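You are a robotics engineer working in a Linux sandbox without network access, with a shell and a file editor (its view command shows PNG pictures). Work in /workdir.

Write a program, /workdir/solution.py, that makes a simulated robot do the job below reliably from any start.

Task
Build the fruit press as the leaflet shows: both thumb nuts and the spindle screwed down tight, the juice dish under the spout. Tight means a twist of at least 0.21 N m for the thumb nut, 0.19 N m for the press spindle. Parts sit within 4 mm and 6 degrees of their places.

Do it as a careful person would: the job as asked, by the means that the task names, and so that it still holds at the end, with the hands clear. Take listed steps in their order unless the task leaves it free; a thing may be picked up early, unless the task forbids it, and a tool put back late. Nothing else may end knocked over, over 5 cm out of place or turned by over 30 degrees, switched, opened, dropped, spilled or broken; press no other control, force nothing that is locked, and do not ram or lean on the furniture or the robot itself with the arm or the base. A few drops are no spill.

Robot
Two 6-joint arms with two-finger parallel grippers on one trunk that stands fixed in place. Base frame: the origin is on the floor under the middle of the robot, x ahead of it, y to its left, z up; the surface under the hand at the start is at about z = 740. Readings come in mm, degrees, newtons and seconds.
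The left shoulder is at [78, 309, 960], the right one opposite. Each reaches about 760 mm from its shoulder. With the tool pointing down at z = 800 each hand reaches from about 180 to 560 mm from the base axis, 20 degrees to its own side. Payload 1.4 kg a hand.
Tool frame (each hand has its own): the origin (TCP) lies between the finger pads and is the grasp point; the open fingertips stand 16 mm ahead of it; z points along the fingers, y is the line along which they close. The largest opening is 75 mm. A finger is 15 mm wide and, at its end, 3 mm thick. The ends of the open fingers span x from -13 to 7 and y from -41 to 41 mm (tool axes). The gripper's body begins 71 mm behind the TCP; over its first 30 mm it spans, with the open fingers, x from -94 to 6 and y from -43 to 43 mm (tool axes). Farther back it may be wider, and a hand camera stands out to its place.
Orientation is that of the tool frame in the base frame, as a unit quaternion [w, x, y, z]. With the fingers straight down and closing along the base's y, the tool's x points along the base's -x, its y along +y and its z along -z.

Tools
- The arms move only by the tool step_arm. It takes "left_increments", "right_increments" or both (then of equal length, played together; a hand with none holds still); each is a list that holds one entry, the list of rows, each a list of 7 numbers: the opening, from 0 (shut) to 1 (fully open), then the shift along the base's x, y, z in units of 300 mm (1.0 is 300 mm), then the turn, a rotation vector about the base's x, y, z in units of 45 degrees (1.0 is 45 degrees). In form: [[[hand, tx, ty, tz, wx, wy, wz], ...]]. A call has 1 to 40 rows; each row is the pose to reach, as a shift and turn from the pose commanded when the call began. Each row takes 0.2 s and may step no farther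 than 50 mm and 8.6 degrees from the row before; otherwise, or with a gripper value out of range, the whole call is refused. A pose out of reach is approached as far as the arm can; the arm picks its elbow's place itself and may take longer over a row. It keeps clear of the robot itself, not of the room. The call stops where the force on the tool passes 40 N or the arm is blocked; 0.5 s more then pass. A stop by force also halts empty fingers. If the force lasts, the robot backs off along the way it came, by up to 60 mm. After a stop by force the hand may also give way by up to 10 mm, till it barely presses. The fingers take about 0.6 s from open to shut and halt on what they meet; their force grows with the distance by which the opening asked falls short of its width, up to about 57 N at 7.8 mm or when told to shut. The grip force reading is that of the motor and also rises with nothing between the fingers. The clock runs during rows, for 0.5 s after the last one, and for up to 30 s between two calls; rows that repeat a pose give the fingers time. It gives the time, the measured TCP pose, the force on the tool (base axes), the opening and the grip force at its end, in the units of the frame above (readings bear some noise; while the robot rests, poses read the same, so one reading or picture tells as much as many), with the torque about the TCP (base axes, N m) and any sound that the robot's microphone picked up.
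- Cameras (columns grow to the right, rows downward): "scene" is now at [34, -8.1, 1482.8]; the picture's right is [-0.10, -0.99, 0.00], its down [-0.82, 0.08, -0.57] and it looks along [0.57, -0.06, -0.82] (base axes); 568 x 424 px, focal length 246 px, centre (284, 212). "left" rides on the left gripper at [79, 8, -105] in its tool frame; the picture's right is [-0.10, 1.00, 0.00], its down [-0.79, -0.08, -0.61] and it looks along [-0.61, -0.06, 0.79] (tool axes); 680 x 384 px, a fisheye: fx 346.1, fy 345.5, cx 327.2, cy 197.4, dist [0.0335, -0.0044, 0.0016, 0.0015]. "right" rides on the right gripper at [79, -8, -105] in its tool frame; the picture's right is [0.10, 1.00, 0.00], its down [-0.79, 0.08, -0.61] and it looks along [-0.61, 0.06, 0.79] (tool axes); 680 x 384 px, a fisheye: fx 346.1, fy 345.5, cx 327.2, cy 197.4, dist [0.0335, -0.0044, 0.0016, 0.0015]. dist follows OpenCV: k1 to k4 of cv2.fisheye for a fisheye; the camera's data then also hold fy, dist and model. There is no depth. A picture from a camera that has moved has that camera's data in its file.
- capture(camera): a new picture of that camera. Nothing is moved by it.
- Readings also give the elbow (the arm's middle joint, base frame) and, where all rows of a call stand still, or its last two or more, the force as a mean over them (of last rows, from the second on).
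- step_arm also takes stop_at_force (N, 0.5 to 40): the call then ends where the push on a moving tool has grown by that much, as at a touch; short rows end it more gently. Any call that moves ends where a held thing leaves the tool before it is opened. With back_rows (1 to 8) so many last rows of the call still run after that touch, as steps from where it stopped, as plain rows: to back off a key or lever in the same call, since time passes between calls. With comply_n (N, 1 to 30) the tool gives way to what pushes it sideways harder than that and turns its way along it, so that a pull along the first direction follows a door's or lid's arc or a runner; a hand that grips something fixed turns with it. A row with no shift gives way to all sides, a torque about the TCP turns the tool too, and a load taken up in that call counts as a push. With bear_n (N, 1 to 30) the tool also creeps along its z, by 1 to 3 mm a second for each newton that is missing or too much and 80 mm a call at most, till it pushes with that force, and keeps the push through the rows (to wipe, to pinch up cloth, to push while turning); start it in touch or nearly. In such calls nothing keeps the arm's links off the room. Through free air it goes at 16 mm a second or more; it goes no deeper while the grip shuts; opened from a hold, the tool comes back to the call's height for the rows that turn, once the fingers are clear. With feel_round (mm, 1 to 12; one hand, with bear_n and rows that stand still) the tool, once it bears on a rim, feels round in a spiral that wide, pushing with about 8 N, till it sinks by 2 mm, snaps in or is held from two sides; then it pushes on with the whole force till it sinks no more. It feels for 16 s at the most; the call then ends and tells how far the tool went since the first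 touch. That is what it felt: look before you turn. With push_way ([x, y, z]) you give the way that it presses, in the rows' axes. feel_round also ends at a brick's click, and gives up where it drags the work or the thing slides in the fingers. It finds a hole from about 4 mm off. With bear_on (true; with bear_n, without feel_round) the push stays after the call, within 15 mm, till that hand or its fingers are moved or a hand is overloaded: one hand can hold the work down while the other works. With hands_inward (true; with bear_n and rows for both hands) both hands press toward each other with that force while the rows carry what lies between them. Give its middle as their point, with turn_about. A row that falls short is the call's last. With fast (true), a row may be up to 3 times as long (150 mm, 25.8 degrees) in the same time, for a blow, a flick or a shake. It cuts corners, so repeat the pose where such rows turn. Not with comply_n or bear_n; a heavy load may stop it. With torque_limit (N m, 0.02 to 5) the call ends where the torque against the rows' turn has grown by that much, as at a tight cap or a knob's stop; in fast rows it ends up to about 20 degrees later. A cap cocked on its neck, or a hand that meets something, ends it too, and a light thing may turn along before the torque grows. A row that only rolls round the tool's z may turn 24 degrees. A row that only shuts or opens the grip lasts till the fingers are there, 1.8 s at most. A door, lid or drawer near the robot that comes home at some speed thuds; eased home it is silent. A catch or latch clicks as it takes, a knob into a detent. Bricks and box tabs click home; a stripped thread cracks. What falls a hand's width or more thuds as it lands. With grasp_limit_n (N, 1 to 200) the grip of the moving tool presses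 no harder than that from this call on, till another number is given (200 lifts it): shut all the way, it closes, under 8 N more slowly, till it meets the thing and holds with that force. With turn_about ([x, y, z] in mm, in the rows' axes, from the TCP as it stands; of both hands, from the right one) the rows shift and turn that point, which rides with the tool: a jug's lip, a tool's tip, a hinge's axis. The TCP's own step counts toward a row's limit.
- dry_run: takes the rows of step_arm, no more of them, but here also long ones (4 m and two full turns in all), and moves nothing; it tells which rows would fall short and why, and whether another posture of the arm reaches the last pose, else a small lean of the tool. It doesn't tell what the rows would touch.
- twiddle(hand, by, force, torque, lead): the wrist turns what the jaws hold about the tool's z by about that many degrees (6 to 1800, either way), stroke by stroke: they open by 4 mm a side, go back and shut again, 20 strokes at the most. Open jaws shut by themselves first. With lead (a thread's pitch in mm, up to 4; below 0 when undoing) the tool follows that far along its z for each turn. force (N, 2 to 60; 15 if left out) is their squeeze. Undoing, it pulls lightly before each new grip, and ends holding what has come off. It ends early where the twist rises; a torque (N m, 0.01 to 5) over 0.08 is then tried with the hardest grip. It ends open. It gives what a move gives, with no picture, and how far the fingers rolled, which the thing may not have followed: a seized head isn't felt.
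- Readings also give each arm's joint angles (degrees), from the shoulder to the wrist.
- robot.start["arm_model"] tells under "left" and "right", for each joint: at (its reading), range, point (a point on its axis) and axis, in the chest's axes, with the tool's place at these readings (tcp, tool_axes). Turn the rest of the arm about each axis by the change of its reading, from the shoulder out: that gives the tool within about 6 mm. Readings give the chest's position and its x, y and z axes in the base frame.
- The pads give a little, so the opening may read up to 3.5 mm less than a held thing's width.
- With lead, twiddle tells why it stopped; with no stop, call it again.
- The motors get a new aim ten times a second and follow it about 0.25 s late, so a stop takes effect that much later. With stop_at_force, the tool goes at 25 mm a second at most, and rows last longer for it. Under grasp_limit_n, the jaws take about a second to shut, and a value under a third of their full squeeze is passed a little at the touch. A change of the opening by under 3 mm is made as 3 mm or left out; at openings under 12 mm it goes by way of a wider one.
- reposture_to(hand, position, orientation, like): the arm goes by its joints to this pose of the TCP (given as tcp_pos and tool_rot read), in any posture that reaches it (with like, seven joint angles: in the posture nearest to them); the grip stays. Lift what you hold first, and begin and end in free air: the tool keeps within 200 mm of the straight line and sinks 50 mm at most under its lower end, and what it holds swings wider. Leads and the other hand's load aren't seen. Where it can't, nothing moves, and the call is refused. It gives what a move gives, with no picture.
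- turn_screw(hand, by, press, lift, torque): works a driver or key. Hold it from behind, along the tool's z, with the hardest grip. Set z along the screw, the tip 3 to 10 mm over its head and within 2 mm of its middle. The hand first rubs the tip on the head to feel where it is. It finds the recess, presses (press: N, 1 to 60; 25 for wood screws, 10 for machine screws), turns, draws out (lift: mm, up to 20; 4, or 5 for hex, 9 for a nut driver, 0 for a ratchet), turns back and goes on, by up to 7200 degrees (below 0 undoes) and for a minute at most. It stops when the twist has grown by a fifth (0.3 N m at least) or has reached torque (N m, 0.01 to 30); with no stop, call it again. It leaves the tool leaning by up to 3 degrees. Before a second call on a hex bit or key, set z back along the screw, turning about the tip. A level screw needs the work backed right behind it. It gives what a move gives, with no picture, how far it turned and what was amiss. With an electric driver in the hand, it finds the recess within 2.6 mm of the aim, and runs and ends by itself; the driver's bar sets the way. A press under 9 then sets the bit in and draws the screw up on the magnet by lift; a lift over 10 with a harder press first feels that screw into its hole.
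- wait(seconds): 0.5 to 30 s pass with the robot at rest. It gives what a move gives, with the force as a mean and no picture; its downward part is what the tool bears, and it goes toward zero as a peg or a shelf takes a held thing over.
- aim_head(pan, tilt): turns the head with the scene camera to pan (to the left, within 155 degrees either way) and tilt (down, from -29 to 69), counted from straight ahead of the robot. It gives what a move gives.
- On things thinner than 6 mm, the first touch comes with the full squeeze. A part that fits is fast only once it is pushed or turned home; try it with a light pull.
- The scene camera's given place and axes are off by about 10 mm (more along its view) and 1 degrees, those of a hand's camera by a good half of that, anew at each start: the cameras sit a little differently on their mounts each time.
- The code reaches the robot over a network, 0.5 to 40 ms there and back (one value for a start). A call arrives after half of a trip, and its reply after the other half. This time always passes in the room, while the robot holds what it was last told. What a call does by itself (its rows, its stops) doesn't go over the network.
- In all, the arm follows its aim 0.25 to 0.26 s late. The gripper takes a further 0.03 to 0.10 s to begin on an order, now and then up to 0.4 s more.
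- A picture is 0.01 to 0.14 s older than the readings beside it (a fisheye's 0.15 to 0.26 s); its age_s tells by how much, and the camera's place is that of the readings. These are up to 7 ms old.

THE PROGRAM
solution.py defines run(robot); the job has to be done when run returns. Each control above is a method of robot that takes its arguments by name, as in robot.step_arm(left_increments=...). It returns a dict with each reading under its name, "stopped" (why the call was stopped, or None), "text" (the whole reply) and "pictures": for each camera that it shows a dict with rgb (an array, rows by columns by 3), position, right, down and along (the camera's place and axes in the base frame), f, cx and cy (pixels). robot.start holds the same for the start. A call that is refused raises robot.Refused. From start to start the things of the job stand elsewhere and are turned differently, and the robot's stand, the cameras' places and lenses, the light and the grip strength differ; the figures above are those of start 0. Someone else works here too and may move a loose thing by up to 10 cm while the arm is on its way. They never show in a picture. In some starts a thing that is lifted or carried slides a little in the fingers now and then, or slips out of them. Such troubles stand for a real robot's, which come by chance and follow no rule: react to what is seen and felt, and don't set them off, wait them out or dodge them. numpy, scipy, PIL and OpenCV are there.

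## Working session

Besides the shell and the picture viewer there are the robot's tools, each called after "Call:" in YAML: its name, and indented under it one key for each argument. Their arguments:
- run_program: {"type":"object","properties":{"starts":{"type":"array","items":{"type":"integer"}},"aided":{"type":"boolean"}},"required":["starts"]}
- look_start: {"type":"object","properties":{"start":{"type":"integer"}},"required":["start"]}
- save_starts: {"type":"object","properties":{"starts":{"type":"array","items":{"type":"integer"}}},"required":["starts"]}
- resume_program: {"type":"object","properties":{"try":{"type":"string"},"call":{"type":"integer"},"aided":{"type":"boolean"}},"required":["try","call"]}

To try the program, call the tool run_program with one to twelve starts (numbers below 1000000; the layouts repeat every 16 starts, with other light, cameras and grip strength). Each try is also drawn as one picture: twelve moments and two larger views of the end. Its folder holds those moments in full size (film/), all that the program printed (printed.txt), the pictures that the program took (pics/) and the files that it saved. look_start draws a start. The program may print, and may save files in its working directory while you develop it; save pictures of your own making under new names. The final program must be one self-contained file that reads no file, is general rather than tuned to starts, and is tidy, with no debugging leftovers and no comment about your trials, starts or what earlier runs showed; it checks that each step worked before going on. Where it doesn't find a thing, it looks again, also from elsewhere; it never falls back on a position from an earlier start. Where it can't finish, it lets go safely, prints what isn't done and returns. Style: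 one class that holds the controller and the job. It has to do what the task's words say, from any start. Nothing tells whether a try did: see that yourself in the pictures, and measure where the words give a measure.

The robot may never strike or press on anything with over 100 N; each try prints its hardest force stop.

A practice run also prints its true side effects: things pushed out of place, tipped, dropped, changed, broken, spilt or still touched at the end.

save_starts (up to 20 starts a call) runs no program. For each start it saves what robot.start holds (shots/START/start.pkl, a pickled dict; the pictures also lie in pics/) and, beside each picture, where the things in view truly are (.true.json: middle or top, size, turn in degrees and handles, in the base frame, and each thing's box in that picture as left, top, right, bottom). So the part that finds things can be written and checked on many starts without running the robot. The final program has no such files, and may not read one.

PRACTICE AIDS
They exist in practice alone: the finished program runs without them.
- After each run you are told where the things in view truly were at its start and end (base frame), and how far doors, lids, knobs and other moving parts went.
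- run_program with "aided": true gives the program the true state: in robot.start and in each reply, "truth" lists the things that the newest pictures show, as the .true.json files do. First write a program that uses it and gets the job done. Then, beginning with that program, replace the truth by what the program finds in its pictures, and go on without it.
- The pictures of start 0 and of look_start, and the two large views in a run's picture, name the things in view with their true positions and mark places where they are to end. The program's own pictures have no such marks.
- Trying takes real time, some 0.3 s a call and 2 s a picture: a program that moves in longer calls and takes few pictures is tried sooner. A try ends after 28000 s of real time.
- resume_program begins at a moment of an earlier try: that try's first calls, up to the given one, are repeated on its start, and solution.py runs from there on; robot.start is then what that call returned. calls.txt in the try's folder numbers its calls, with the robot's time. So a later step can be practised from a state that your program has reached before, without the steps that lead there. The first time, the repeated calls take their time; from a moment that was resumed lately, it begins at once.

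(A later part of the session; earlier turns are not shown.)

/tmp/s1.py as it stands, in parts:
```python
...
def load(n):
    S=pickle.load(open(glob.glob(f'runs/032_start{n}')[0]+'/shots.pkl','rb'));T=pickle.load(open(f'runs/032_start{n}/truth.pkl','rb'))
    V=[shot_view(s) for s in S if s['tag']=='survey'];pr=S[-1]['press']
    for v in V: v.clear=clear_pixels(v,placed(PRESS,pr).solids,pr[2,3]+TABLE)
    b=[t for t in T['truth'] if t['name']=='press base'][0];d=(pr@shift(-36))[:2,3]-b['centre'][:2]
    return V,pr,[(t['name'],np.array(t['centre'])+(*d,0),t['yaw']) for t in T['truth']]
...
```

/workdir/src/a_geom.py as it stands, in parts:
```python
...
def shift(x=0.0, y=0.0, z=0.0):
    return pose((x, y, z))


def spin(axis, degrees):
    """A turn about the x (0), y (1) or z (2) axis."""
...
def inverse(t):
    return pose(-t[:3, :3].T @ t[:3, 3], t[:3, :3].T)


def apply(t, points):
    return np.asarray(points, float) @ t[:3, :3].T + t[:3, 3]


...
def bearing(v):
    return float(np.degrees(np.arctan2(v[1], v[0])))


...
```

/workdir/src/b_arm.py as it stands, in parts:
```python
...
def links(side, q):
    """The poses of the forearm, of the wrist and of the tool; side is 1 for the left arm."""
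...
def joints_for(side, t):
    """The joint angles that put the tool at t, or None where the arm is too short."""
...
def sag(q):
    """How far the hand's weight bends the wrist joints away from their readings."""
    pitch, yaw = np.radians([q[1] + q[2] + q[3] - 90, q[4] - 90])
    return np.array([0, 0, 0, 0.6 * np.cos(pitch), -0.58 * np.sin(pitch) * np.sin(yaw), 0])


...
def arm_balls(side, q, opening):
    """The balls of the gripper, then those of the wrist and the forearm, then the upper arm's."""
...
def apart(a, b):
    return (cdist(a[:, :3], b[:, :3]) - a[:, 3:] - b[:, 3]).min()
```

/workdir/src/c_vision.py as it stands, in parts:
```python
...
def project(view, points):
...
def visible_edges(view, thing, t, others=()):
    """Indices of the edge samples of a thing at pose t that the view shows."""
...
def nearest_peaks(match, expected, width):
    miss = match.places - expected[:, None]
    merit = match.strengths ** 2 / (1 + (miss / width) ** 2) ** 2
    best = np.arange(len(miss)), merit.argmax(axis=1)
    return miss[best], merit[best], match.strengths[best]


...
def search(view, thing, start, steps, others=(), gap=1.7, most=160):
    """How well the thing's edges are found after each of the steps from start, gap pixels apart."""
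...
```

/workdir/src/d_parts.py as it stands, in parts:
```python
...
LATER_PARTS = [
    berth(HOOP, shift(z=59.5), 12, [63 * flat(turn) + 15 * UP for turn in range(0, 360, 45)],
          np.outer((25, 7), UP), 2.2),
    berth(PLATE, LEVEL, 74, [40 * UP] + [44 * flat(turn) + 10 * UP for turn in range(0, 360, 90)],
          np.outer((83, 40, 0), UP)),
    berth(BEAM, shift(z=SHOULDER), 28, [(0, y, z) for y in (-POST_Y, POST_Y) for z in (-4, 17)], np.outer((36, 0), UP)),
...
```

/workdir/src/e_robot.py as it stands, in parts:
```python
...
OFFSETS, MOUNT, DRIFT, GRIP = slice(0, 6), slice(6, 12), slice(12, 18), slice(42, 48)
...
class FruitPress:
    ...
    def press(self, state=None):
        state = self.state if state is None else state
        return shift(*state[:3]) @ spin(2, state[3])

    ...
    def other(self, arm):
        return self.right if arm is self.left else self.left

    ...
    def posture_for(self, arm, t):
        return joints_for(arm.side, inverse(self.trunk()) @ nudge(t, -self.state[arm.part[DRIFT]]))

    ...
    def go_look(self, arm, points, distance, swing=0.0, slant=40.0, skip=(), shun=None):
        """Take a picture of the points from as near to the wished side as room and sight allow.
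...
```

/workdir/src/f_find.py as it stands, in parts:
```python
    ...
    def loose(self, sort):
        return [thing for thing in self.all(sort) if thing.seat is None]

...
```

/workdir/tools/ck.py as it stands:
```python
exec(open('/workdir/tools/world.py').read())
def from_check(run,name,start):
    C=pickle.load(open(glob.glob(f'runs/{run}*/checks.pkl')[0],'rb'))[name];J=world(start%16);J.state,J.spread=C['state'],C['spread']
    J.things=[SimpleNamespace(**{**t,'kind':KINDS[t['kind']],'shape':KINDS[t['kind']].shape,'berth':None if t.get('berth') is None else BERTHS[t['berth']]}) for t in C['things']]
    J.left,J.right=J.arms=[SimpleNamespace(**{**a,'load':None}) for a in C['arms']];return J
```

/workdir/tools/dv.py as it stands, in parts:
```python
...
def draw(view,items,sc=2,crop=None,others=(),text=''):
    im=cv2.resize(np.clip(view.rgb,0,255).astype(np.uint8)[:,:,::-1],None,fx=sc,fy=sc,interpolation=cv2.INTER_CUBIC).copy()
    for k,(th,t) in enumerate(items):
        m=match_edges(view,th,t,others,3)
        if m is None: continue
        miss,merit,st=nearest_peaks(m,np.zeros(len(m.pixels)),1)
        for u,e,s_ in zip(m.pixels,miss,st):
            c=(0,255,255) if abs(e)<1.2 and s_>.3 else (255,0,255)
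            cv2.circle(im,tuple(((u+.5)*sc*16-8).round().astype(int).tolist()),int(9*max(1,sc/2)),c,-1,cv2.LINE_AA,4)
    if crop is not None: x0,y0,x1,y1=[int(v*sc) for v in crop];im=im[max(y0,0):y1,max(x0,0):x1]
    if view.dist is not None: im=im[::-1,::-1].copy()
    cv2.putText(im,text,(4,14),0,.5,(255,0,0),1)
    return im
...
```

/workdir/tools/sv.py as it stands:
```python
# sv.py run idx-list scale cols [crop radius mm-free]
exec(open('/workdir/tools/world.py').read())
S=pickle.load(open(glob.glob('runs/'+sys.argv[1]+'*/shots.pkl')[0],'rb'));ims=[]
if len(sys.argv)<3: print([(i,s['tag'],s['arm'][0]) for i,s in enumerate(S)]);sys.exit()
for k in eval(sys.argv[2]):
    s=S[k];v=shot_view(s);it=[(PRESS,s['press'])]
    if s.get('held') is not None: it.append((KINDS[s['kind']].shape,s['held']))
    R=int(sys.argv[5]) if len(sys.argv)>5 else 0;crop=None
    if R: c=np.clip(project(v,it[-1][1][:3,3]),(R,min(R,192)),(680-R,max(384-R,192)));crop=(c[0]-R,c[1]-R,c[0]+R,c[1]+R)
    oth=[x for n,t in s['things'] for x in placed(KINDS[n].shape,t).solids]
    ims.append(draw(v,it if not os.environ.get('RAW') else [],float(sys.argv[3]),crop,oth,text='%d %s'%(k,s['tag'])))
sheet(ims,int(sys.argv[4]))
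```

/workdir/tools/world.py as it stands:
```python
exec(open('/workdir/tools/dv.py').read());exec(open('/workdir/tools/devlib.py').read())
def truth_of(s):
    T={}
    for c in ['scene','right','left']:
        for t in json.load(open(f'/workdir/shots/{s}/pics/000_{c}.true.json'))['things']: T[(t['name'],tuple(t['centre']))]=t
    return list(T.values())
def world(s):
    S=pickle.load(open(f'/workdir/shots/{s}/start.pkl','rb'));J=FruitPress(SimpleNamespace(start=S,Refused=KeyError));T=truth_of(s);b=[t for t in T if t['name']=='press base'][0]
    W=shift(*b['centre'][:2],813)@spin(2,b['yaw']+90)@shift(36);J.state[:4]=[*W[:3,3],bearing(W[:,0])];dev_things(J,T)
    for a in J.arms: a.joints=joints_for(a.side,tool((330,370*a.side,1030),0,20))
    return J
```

View /workdir/view/a.png

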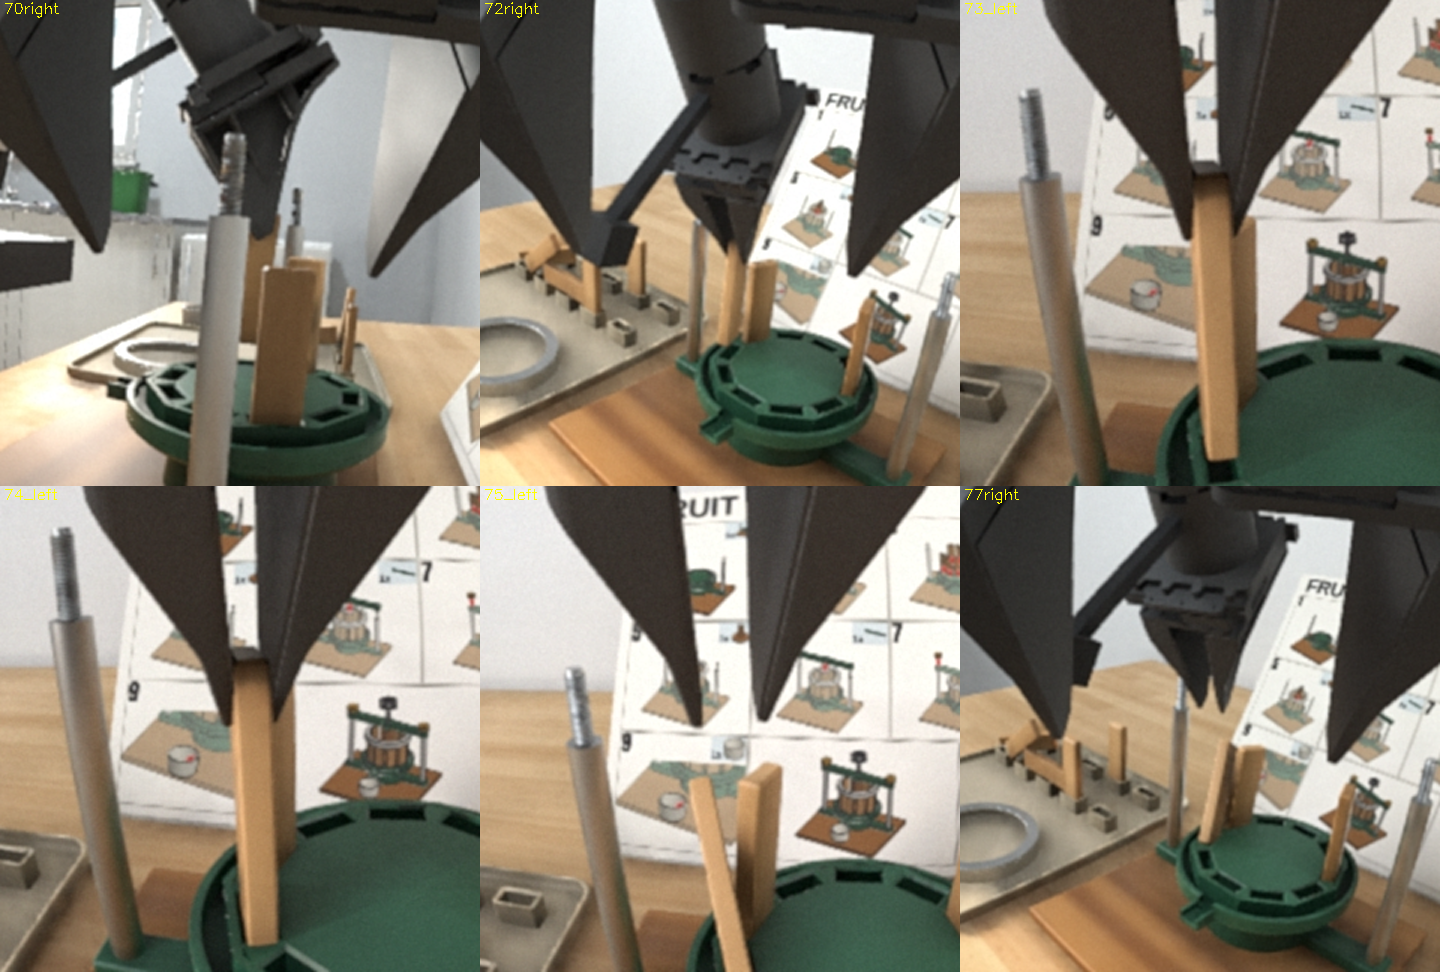

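```bash
cd /workdir; python - <<'E'
s=open('tools/dv.py').read()
s=s.replace("        miss,merit,st=nearest_peaks(m,np.zeros(len(m.pixels)),1)\n        for u,e,s_ in zip(m.pixels,miss,st):","        px=project(view,apply(t,th.edges[visible_edges(view,th,t,others),:3]))\n        R_=nearest_peaks(m,np.zeros(len(px)),1);miss,st=R_[0],R_[-1]\n        for u,e,s_ in zip(px,miss,st):")
open('tools/dv.py','w').write(s)
E
sed -n '/^def match_edges/,/^def gradients/p' src/c_vision.py; python tools/sv.py 050_start70 "[146,147,148,158]" 1.1 2 && echo OK
```

```text
def match_edges(view, thing, t, others, reach):
    index = visible_edges(view, thing, t, others)
    if len(index) < 3:
        return None
    edges = thing.edges[index]
    pixels, normals = edge_frames(view, edges, t)
    places, strengths = edge_peaks(view, pixels, normals, edges[:, 15], reach)
    rates = np.einsum("ni,nij->nj", normals, pixel_rates(view, apply(t, edges[:, :3]), t[:3, 3]))
    return SimpleNamespace(places=places, strengths=strengths, rates=rates)


def nearest_peaks(match, expected, width):
    miss = match.places - expected[:, None]
    merit = match.strengths ** 2 / (1 + (miss / width) ** 2) ** 2
    best = np.arange(len(miss)), merit.argmax(axis=1)
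    return miss[best], merit[best], match.strengths[best]


def fit(views, thing, start, spread, others=(), reach=6, prior=None):
    """Move a thing's pose until its edges lie on those in the views.

    spread is the covariance of the pose around prior (start, if left out). The result has
    the pose, its covariance, and the share and the count of edge samples that were found.
    """
    prior = start if prior is None else prior
    stiffness = np.linalg.inv(spread)
    t, result = start, SimpleNamespace(pose=start, spread=spread, share=0.0, count=0)
    for widths in ((reach * .7, reach * .5, reach * .35, reach * .25), (2, 1.5, 1.2, 1), (1, .9, .9)):
        matches = [match_edges(v, thing, t, others, int(np.ceil(widths[0] / .7)) + 1) for v in views]
        matches = [m for m in matches if m]
        if not matches:
            break
        step, pull = np.zeros(6), offset(t, prior)
        for width in widths:
            normal, push, found = stiffness.copy(), stiffness @ (pull - step), []
            for m in matches:
                miss, merit, strength = nearest_peaks(m, m.rates @ step, max(width, 0.9))
                weight = merit * 3 / (1 + len(miss) / 60)
                normal += m.rates.T @ (m.rates * weight[:, None])
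                push += m.rates.T @ (miss * weight)
                found.append((np.abs(miss) < 1.2) & (strength > 0.3))
            step += np.linalg.solve(normal, push)
        t, found = nudge(t, step), np.concatenate(found)
        result = SimpleNamespace(pose=t, spread=np.linalg.inv(normal), share=found.mean(), count=int(found.sum()))
    return result


def gradients(view, blur):
OK
```

View /workdir/view/a.png

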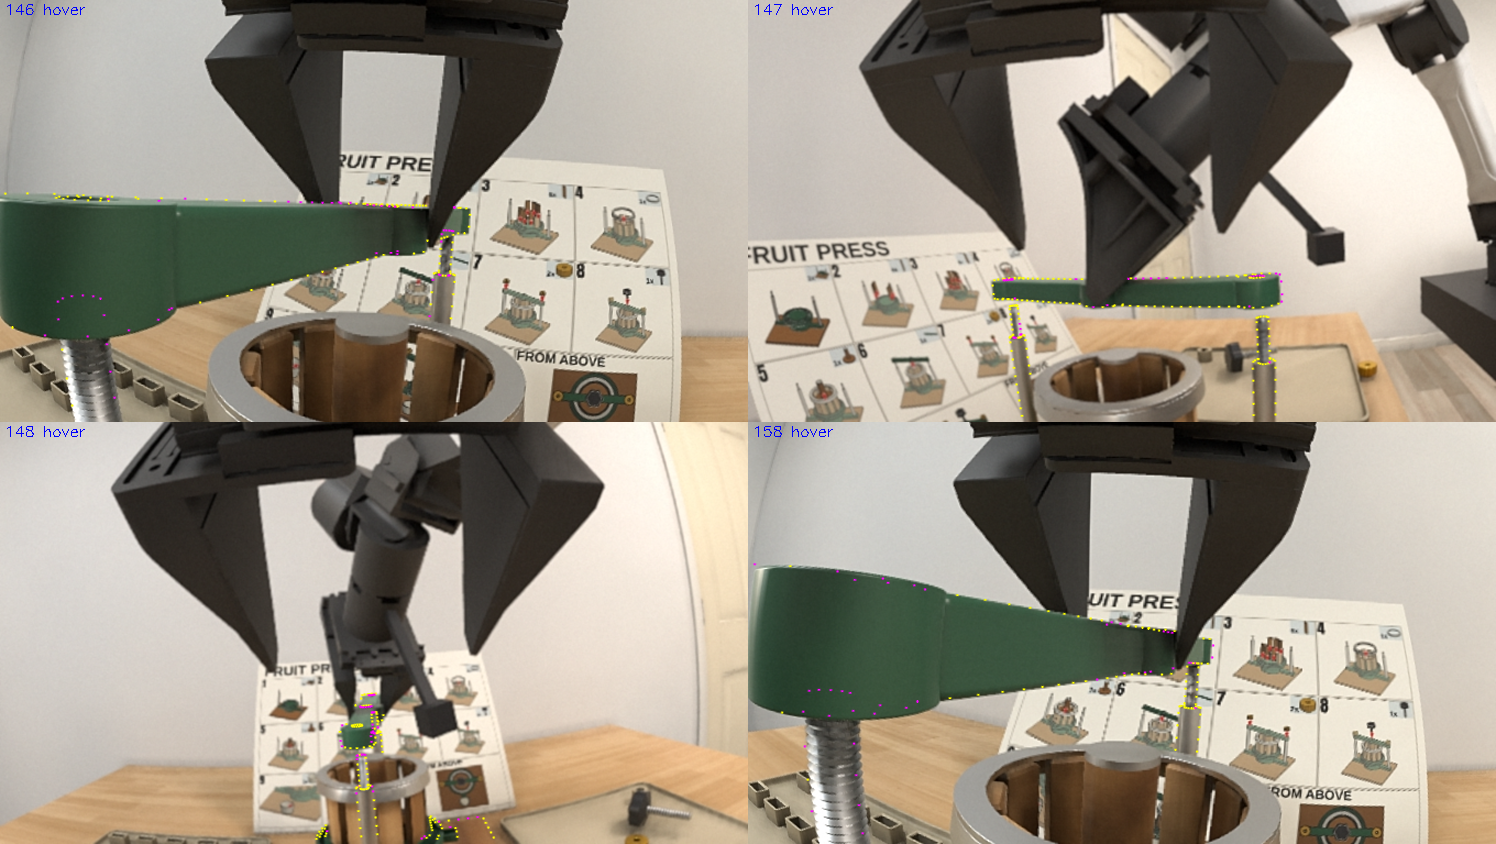

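```bash
cd /workdir; grep -h -o "would meet the robot's body" runs/0[45]*/out.txt | wc -l; grep -l "robot's body" runs/0[45]*/out.txt; grep -n -E "robot's body|no way|late " runs/050_start67/out.txt | cut -c1-330; python - <<'E'
import pickle,numpy as np,cv2,glob
S=pickle.load(open('runs/050_start67/shots.pkl','rb'))
for k in (193,194,198,200): print(k,S[k]['arm'],S[k]['hand'][:3,3].round(),S[k]['hand'][:3,2].round(2),S[k]['place'][:3,3].round())
f=sorted(glob.glob('runs/050_start67/film/*'));print(f[-3:])
E
```

```text
9
runs/042_start36/out.txt
runs/043_start36/out.txt
runs/050_start63/out.txt
runs/050_start66/out.txt
runs/050_start67/out.txt
runs/050_start68/out.txt
runs/050_start71/out.txt
29:hunt pressing plate  0.82/195
312:==  pressing plate right w 29 tilt 30.00 pinch [ 0.  0. 83.] room 7 at [0. 0.] t 740.80
313:sight pressing plate 0.79 59 [ 2.04 -1.49 -1.68  0.09 -0.35  0.01] #122
314:sight pressing plate 0.77 65 [-0.23  0.56  0.8  -0.01  0.19 -0.87] #123
334:inspect pressing plate 0.86 89 [ 2.2  0.7  0.8 -0.  -0.9 -0. ] #130 #131
526:   [806 step_arm stopped=None] right hand out of reach, approached as far as the arm can: row 5 (row 5: the arm would meet the robot's body; short by 3.0 mm and 1.0 degrees)
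544:   [827 step_arm stopped=None] right hand out of reach, approached as far as the arm can: row 1 (row 1: the arm would meet the robot's body; short by 9.0 mm and 3.0 degrees)
545:late right [-249.8   279.67 -105.25    4.16  -26.     15.29]
546:   [830 step_arm stopped=None] right hand out of reach, approached as far as the arm can: row 1 (row 1: the arm would meet the robot's body; short by 9.0 mm and 3.0 degrees)
547:late right [-249.8   279.67 -105.25    4.16  -26.     15.29]
193 right [ 80. -90. 925.] [ 0.69  0.2  -0.69] [ -42. -130.  939.]
194 left [321. -30. 796.] [ 0.44  0.26 -0.86] [341. -31. 929.]
198 right [ 80. -90. 925.] [ 0.69  0.2  -0.69] [ -42. -130.  938.]
200 right [ 80. -90. 925.] [ 0.69  0.2  -0.69] [ -42. -130.  939.]
['runs/050_start67/film/09_1218s.png', 'runs/050_start67/film/10_1502s.png', 'runs/050_start67/film/11_1705s.png']
```

View /workdir/runs/050_start67/film.png

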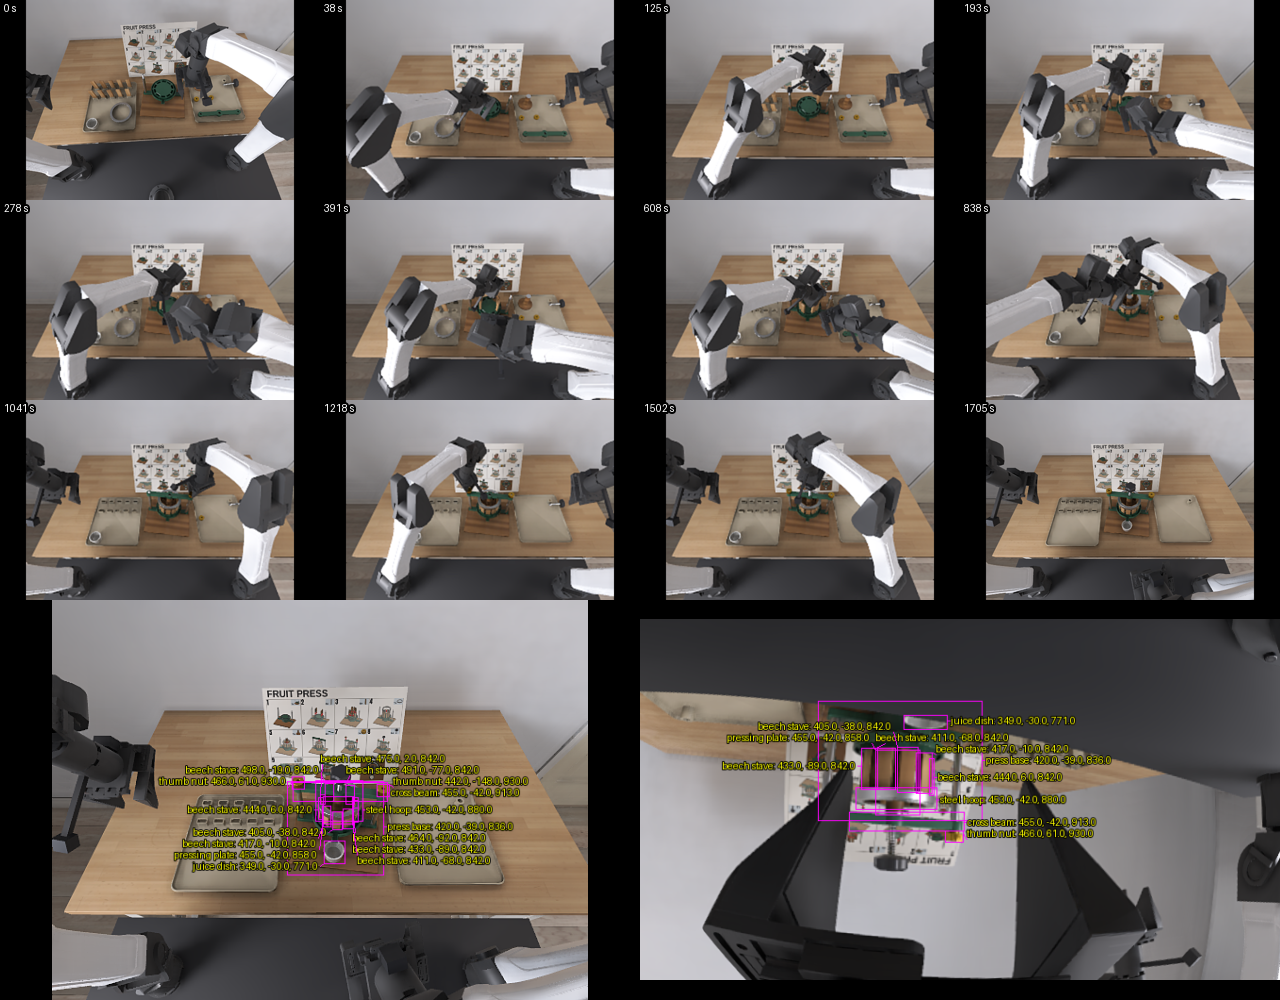

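```bash
cd /workdir; cat > /tmp/body.py <<'E'
exec(open('/workdir/tools/world.py').read())
import re
for f in sorted(glob.glob('runs/0[45]*/out.txt')):
    L=open(f).read().split('\n');hits=[i for i,l in enumerate(L) if "robot's body" in l]
    if not hits: continue
    S=pickle.load(open(f.replace('out.txt','shots.pkl'),'rb'))
    for i in hits:
        arm='right' if 'right hand' in L[i] else 'left';side=1 if arm=='left' else -1
        ks=[int(k) for l in L[i:i+12] for k in re.findall(r'#(\d+)',l) if S[int(k)]['arm']==arm]
        msg=re.search(r'row \d+.*',L[i]).group(0)[:24]+' '+L[i][-32:]
        if not ks: print(f[5:16],msg);continue
        h=S[ks[0]]['hand'];q=joints_for(side,h);B=np.vstack(arm_balls(side,q,75)[:2]);d=np.hypot(B[:,0],B[:,1])-B[:,3]
        print(f[5:16],msg,h[:3,3].round(),'mast',d.min().round(),B[d.argmin()].round(),'low',(B[:,2]-B[:,3])[B[:,0]-B[:,3]<154].min().round())
    del S
E
python /tmp/body.py; grep -h -o "the arm would meet [a-z' ]*" runs/0[45]*/out.txt | sort | uniq -c; grep -c -E "^no way|^late|MISSED" runs/050*/out.txt
```

```text
      1 the arm would meet the other arm
      9 the arm would meet the robot's body
runs/050_start49/out.txt:0
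runs/050_start56/out.txt:2
runs/050_start57/out.txt:2
runs/050_start59/out.txt:2
runs/050_start63/out.txt:4
runs/050_start64/out.txt:0
runs/050_start65/out.txt:1
runs/050_start66/out.txt:2
runs/050_start67/out.txt:2
runs/050_start68/out.txt:3
runs/050_start70/out.txt:0
runs/050_start71/out.txt:1Traceback (most recent call last):
  File "/tmp/body.py", line 13, in <module>
    print(f[5:16],msg,h[:3,3].round(),'mast',d.min().round(),B[d.argmin()].round(),'low',(B[:,2]-B[:,3])[B[:,0]-B[:,3]<154].min().round())
                                                                                         ~~~~~~~~~~~~~~~~~~~~~~~~~~~~~~~~~~~~~~^^
    return umr_minimum(a, axis, None, out, keepdims, initial, where)
ValueError: zero-size array to reduction operation minimum which has no identity
```

```bash
cd /workdir; sed -i 's/<154\].min()/<154].min(initial=9999)/' /tmp/body.py; python /tmp/body.py; grep -h -E "^no way|^late|MISSED|stopped=[^N]|out of reach" runs/050*/out.txt | cut -c1-150 | sed 's/\[[0-9]* step_arm//' | sort | uniq -c | sort -rn | head -30
```

```text
042_start36 row 32 (row 32: the arm  hort by 21.0 mm and 2.0 degrees) [347.  98. 829.] mast 294.0 [ 221.  264. 1201.   50.] low 9999.0
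043_start36 row 36 (row 36: the arm  short by 7.0 mm and 1.0 degrees) [347.  96. 829.] mast 292.0 [ 220.  262. 1202.   50.] low 9999.0
050_start63 row 35 (row 35: the arm  rm leant on something, up to 7 N [ 330. -267.  963.] mast 264.0 [  83. -302. 1243.   50.] low 1182.0
050_start66 row 29 (row 29: the arm  hort by 14.0 mm and 2.0 degrees) [181. -93. 918.] mast 97.0 [ 115.  -78. 1104.   42.] low 915.0
050_start67 row 5 (row 5: the arm wo short by 3.0 mm and 1.0 degrees) [ 80. -90. 925.] mast 17.0 [ -28.  -52. 1067.   42.] low 909.0
050_start67 row 1 (row 1: the arm wo short by 9.0 mm and 3.0 degrees)
050_start67 row 1 (row 1: the arm wo short by 9.0 mm and 3.0 degrees)
050_start68 row 37 (row 37: the arm  short by 8.0 mm and 3.0 degrees) [ 300.  133. 1065.] mast 255.0 [ 131.  268. 1258.   42.] low 1176.0
050_start71 row 35 (row 35: the arm  short by 4.0 mm and 1.0 degrees) [ 328. -266.  963.] mast 264.0 [  84. -303. 1243.   50.] low 1182.0
      7 no way right
      5 no way left
      5     stopped=stopped in row 10 (right hand): the torque grew by the amount asked; the commanded pose is now the measured one] stopped in r
      2 late right [-249.8   279.67 -105.25    4.16  -26.     15.29]
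      2     stopped=stopped in row 5 (right hand): the torque grew by the amount asked; the commanded pose is now the measured one] stopped in ro
      2     stopped=stopped in row 18 (left hand): the torque grew by the amount asked; the commanded pose is now the measured one] stopped in ro
      2     stopped=stopped in row 13 (right hand): the torque grew by the amount asked; the commanded pose is now the measured one] stopped in r
      2     stopped=stopped in row 11 (right hand): the torque grew by the amount asked; the commanded pose is now the measured one] stopped in r
      2     stopped=None] right hand out of reach, approached as far as the arm can: row 35 (row 35: the arm would meet the robot's body; short b
      2     stopped=None] right hand out of reach, approached as far as the arm can: row 1 (row 1: the arm would meet the robot's body; short by 
      1 late right [-68.34  32.29 159.05  26.66  -4.75  13.14]
      1 late right [-15.72  18.95  54.4    3.6    4.92   9.8 ]
      1 late right [-140.64   89.71  183.48   19.01    4.19  -26.92]
      1 late right [-10.21  10.79  32.32   5.67   2.84   2.79]
      1 late left [-22.66  17.5   97.35 -25.5   30.15   0.48]
      1     stopped=stopped in row 6 (right hand): the torque grew by the amount asked; the commanded pose is now the measured one] stopped in ro
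      1     stopped=stopped in row 6 (left hand): the torque grew by the amount asked; the commanded pose is now the measured one] stopped in row
      1     stopped=stopped in row 5 (left hand): the torque grew by the amount asked; the commanded pose is now the measured one] stopped in row
      1     stopped=stopped in row 22 (right hand): the torque grew by the amount asked; the commanded pose is now the measured one] stopped in r
      1     stopped=stopped in row 18 (right hand): the torque grew by the amount asked; the commanded pose is now the measured one] stopped in r
      1     stopped=stopped in row 17 (right hand): the torque grew by the amount asked; the commanded pose is now the measured one] stopped in r
      1     stopped=stopped in row 17 (left hand): the torque grew by the amount asked; the commanded pose is now the measured one] stopped in ro
      1     stopped=stopped in row 15 (left hand): the torque grew by the amount asked; the commanded pose is now the measured one] stopped in ro
      1     stopped=stopped in row 14 (right hand): the torque grew by the amount asked; the commanded pose is now the measured one] stopped in r
      1     stopped=stopped in row 14 (left hand): the torque grew by the amount asked; the commanded pose is now the measured one] stopped in ro
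      1     stopped=stopped in row 13 (right hand): the force on the tool changed by as much as was asked; the commanded pose now lies on the row
      1     stopped=stopped in row 13 (left hand): the torque grew by the amount asked; the commanded pose is now the measured one] stopped in ro
      1     stopped=stopped in row 11 (left hand): the torque grew by the amount asked; the commanded pose is now the measured one] stopped in ro
      1     stopped=None] right hand out of reach, approached as far as the arm can: row 5 (row 5: the arm would meet the robot's body; short by 
      1     stopped=None] right hand out of reach, approached as far as the arm can: row 29 (row 29: the arm would meet the robot's body; short b
```

```bash
cd /workdir; grep -n -B3 -A6 "robot's body" runs/050_start63/out.txt | cut -c1-420; grep -h -i "leant" runs/0*/out.txt | cut -c1-60,200-420 | sort | uniq -c | head; grep -n -B2 -A3 "robot's body" runs/050_start68/out.txt runs/050_start71/out.txt -h | cut -c1-170
```

```text
594- see l True True 0.63 29 grip [-0.4 -0.1  0.   0.3 -0.6  0.1] sd [1.4 0.9 0.7] #228
595- press 0.66 135
596- see r True True 0.55 18 grip [-0.1  0.5  0.5 -0.7  0.5 -0.4] sd [0.8 0.6 0.5] #229
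597:   [951 step_arm stopped=None] right hand out of reach, approached as far as the arm can: row 35 (row 35: the arm would meet the robot's body; short by 23.0 mm and 4.0 degrees) | the right forearm leant on something, up to 7 N
598-late right [-10.21  10.79  32.32   5.67   2.84   2.79]
599-   [952 wait stopped=None] the right forearm leant on something, up to 5 N
600-   [953 step_arm stopped=None] right hand out of reach, approached as far as the arm can: row 22 (row 22: joint 4 at its end (1 is at the shoulder); short by 19.0 mm and 7.0 degrees)
601-late right [-140.64   89.71  183.48   19.01    4.19  -26.92]
602- press 0.74 168
603- see r True True 0.89 24 grip [ 0.   0.5  0.7 -0.7  1.  -0.4] sd [0.6 0.6 0.4] #230
      1    [951 step_arm stopped=None] right hand out of reach, apprant on something, up to 7 N
      1    [952 step_arm stopped=None] the right forearm leant on so
      1    [952 wait stopped=None] the right forearm leant on someth
513- press 0.86 75
514- see l True True 0.84 92 grip [ 2.6 -0.7 -1.9  9.  -3.4 -1.5] sd [0.4 0.5 0.4] #197
515:   [750 step_arm stopped=None] left hand out of reach, approached as far as the arm can: row 37 (row 37: the arm would meet the robot's body; short by 8.0 mm and 3.0 
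516-late left [-22.66  17.5   97.35 -25.5   30.15   0.48]
517- press 0.77 115
518- see l True True 0.85 74 grip [ 2.8 -0.6 -2.   9.  -3.4 -1.6] sd [0.3 0.4 0.3] #198
--
529- press 0.72 156
530- see r True True 0.68 23 grip [-0.7  0.3 -0.1 -0.5  0.  -0.3] sd [0.7 0.6 0.5] #203
531:   [850 step_arm stopped=None] right hand out of reach, approached as far as the arm can: row 35 (row 35: the arm would meet the robot's body; short by 4.0 mm and 1.0
532-late right [-15.72  18.95  54.4    3.6    4.92   9.8 ]
533- press 0.77 185
534- see r True True 0.86 25 grip [-0.6  0.3 -0.  -0.5  0.2 -0.3] sd [0.6 0.6 0.4] #204
```

```bash
cd /workdir; cat > /tmp/gl.py <<'E'
exec(open('/workdir/tools/ck.py').read())
class Done(Exception): pass
def case(s,chk,kown,khelp,place,way):
    J=from_check('050_start%d'%s,chk,s);S=pickle.load(open('runs/050_start%d/shots.pkl'%s,'rb'))
    own=J.left if S[kown]['arm']=='left' else J.right;hp=J.other(own)
    for a,k in ((own,kown),(hp,khelp)):
        q=J.posture_for(a,S[k]['hand']);a.joints=q-sag(q)-J.state[a.part[OFFSETS]];a.play*=0
    th=J.loose(place.kind)[0];own.load=th;own.grip=inverse(S[kown]['hand'])@S[kown]['held'];own.opening=50;hp.opening=75;J.state[GRIP]=0
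    def tr(arm,goals,opening=None):
        for t in goals:
            q=J.posture_for(arm,t);B=np.vstack(arm_balls(arm.side,q,75)[:2]);d=np.hypot(B[:,0],B[:,1])-B[:,3];e=np.hypot(B[:,0]-60,B[:,1]-300*arm.side)-B[:,3]
            print(s,arm.name,t[:3,3].round(),'q',q.round(),'mast',d.min().round(),B[d.argmin()].round(),'base',np.round(e[B[:,2]<1020].min(initial=999)))
        raise Done
    J.travel=tr
    try: J.go_look(hp,apply(J.press()@shift(*way)@place.seat,place.marks),220,0,50,shun=bearing(S[khelp]['place'][:3,2]))
    except Done: pass
    return J
if __name__=='__main__':
    case(63,'s16',228,229,LATER_PARTS[-1],(-18,0,10));case(71,'s16',202,203,LATER_PARTS[-1],(-18,0,10))
E
python /tmp/gl.py; python - <<'E'
import cv2,numpy as np
a=cv2.imread('/workdir/start0/pics/000_scene.png');print(a.shape)
E
ls runs/050_start67/pics | tail -3
```

```text
63 right [ 264. -278.  920.] q [-19. -15. 137.  60.  44. -92.] mast 239.0 [  25. -288. 1232.   50.] base 131.0
63 right [ 330. -266.  962.] q [ -6.   1. 110.  72.  54. -94.] mast 267.0 [  92. -304. 1243.   50.] base 206.0
63 right [ 380. -215.  893.] q [  -0.   23.  103.   67.   45. -108.] mast 309.0 [ 196. -301. 1219.   50.] base 267.0
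63 right [100. -83. 920.] q [103. -12. 134.  59. 135.  91.] mast -6.0 [  -1.  -36. 1066.   42.] base 146.0
71 right [ 261. -279.  922.] q [-20. -15. 136.  62.  44. -93.] mast 238.0 [  24. -287. 1232.   50.] base 128.0
71 right [ 327. -267.  964.] q [ -6.   1. 110.  73.  54. -94.] mast 266.0 [  90. -303. 1243.   50.] base 204.0
71 right [ 96. -86. 922.] q [104. -13. 134.  61. 135.  93.] mast -2.0 [  -6.  -39. 1067.   42.] base 143.0
71 right [ 92. -20. 922.] q [101.  10. 112.  71. 133. 109.] mast -43.0 [   2.    1. 1141.   45.] base 218.0
(424, 568, 3)
882_right.png
883_right.json
883_right.png
```

```bash
cd /workdir; cat > /tmp/q2.py <<'E'
exec(open('/workdir/tools/world.py').read())
Q=[]
for f in sorted(glob.glob('runs/050*/shots.pkl')+glob.glob('runs/043*/shots.pkl')):
    S=pickle.load(open(f,'rb'))
    for k,s in enumerate(S):
        side=1 if s['arm']=='left' else -1;q=joints_for(side,shift(z=960)@spin(1,.8)@shift(z=-960)@s['hand'])
        if q is not None: Q.append((q,f[5:16],k,s['tag']))
    del S
A=np.array([q for q,*_ in Q]);print(len(A),A.min(0).round(),A.max(0).round())
print(np.histogram(A[:,2],np.arange(116,150,2)))
for q,*r in sorted(Q,key=lambda x:-x[0][2])[:14]: print(q.round(),r)
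S=pickle.load(open('shots/0/start.pkl','rb'));print([(j['at'],j['range']) for j in S['arm_model']['right']['joints']] if 'joints' in S['arm_model']['right'] else S['arm_model']['right'])
E
python /tmp/q2.py 2>&1 | cut -c1-600
```

```text
4835 [ -51.  -47.   21.  -69.   12. -111.] [109.  71. 148.  87. 170. 109.]
(array([ 73,  66, 116,  86,  74,  71,  71,  91,  61,  75,  51,  18,  23,  28,  13,  16]), array([116, 118, 120, 122, 124, 126, 128, 130, 132, 134, 136, 138, 140, 142, 144, 146, 148]))
[ 76. -30. 148.  28. 122.  38.] ['050_start66', 208, 'after']
[ 76. -30. 148.  28. 122.  38.] ['050_start66', 206, 'hover']
[ 76. -30. 148.  28. 122.  38.] ['050_start66', 203, 'hover']
[ 76. -30. 148.  29. 123.  39.] ['043_start50', 220, 'after']
[ 76. -30. 148.  29. 122.  39.] ['043_start50', 218, 'hover']
[ 76. -30. 148.  29. 122.  39.] ['043_start50', 216, 'hover']
[ 76. -30. 148.  29. 122.  39.] ['043_start50', 213, 'hover']
[ 32.  -6. 147. -26.  91.   1.] ['050_start64', 124, 'hover']
[ 32. -45. 147.  22.  92.   2.] ['050_start65', 125, 'after']
[ 32. -45. 147.  22.  92.   2.] ['050_start65', 123, 'after']
[ 32. -45. 147.  22.  92.   2.] ['050_start65', 119, 'hover']
[ 36. -22. 147.  10.  91.   2.] ['050_start67', 94, 'hover']
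[ 50.  12. 147. -40. 121.  16.] ['050_start56', 57, 'after']
[ 50.  12. 147. -40. 121.  16.] ['050_start56', 53, 'hover']
{'at': [24.33, 5.29, 0.0, 87.27, 87.97, 89.78, 24.24], 'range': [[-148.0, 173.0], [-88.0, 118.0], [0.0, 0.0], [2.0, 175.0], [-88.0, 88.0], [2.0, 178.0], [-118.0, 118.0]], 'point': [[60.0, -300.0, -40.9], [78.2, -291.7, 0.0], [78.2, -291.7, 0.0], [100.4, -281.7, 262.9], [325.9, -179.7, 311.9], [361.2, -163.8, 237.5], [324.9, -180.1, 202.6]], 'axis': [[0.0, 0.0, 1.0], [-0.412, 0.9112, 0.0], [0.0, 0.0, 0.0], [-0.412, 0.9112, 0.0], [-0.412, 0.9112, 0.0], [-0.9111, -0.412, 0.0093], [-0.0101, -0.0003, -0.9999]], 'slides': [False, False, False, False, False, False, False], 'tcp': [279.6, -180.2, 72.0
```

```bash
cd /workdir; cat >> /tmp/q2.py <<'E'
pickle.dump(Q,open('/tmp/Q.pkl','wb'))
E
python /tmp/q2.py >/dev/null; cat > /tmp/q3.py <<'E'
exec(open('/workdir/tools/world.py').read())
Q=pickle.load(open('/tmp/Q.pkl','rb'))
def cam(q):
    fore,wrist,hand=links(-1,q);c=apply(hand,(87.5,-8.5,-120.5));return apply(inverse(fore),c),apply(inverse(wrist),c)
def gap(q):
    h,l,u=arm_balls(-1,q,75);return apart(h[-17:],l[3:]),apart(h[-17:],l[:3]),apart(h[-17:],u),apart(h[:-17],l[3:])
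for q in ([-19,-15,137,60,44,-92],[-20,-15,136,62,44,-93],[-6,1,110,72,54,-94],[0,23,103,67,45,-108],[103,-12,134,59,135,91]):
    print(q,np.round(gap(np.array(q,float))),np.round(cam(np.array(q,float))[0]))
G=np.array([gap(q) for q,*_ in Q]);print(np.percentile(G,[0,.1,1,5,50],axis=0).round())
seen=set()
for i in np.argsort(G[:,0])[:60]:
    key=tuple(Q[i][0].round())
    if key not in seen and len(seen)<9: seen.add(key);print(Q[i][0].round(),G[i].round(),cam(Q[i][0])[0].round(),Q[i][1:])
E
python /tmp/q3.py
```

```text
[-19, -15, 137, 60, 44, -92] [107.  37. 126.  20.] [ 356.  -58. -107.]
[-20, -15, 136, 62, 44, -93] [106.  37. 127.  19.] [ 352.  -58. -109.]
[-6, 1, 110, 72, 54, -94] [101.  36. 196.  13.] [ 320.  -79. -113.]
[0, 23, 103, 67, 45, -108] [105.  29. 228.  17.] [365. -54. -99.]
[103, -12, 134, 59, 135, 91] [107.  39. 132.  20.] [ 342.   61. -114.]
[[ 26.   3.  36.   4.]
 [ 39.   6.  42.   4.]
 [ 69.  24.  76.   6.]
 [ 83.  29.  99.  10.]
 [102.  40. 220.  23.]]
[ 62.  29. 120. -60. 165. -91.] [ 26.   3. 149.  24.] [215. -77.  29.] ('043_start51', 188, 'after')
[ 58.  35. 118. -64. 162. -90.] [ 32.   5. 159.  22.] [220. -85.  32.] ('043_start51', 185, 'hover')
[ 14.  46.  89. -41.  16.  87.] [ 35.   5. 175.  31.] [226.  81.  23.] ('043_start38', 210, 'after')
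[ 61.  16. 137. -60. 159. -87.] [ 38.   7. 137.  23.] [228. -90.  33.] ('043_start36', 203, 'after')
[ 17.  49.  88. -47.  20.  90.] [ 39.   6. 180.  29.] [227.  87.  29.] ('043_start38', 206, 'hover')
[ 17.  51.  87. -45.  19.  89.] [ 39.   6. 180.  29.] [229.  87.  27.] ('043_start38', 207, 'hover')
[ 17.  46.  89. -46.  21.  91.] [ 40.   6. 181.  29.] [227.  89.  32.] ('043_start38', 203, 'hover')
[ 61.  22. 124. -47. 158. -82.] [ 43.   8. 162.  28.] [231. -92.  31.] ('050_start67', 185, 'after')
[ 56.  24. 136. -66. 154. -87.] [ 44.   9. 148.  20.] [233. -98.  38.] ('043_start36', 200, 'hover')
```

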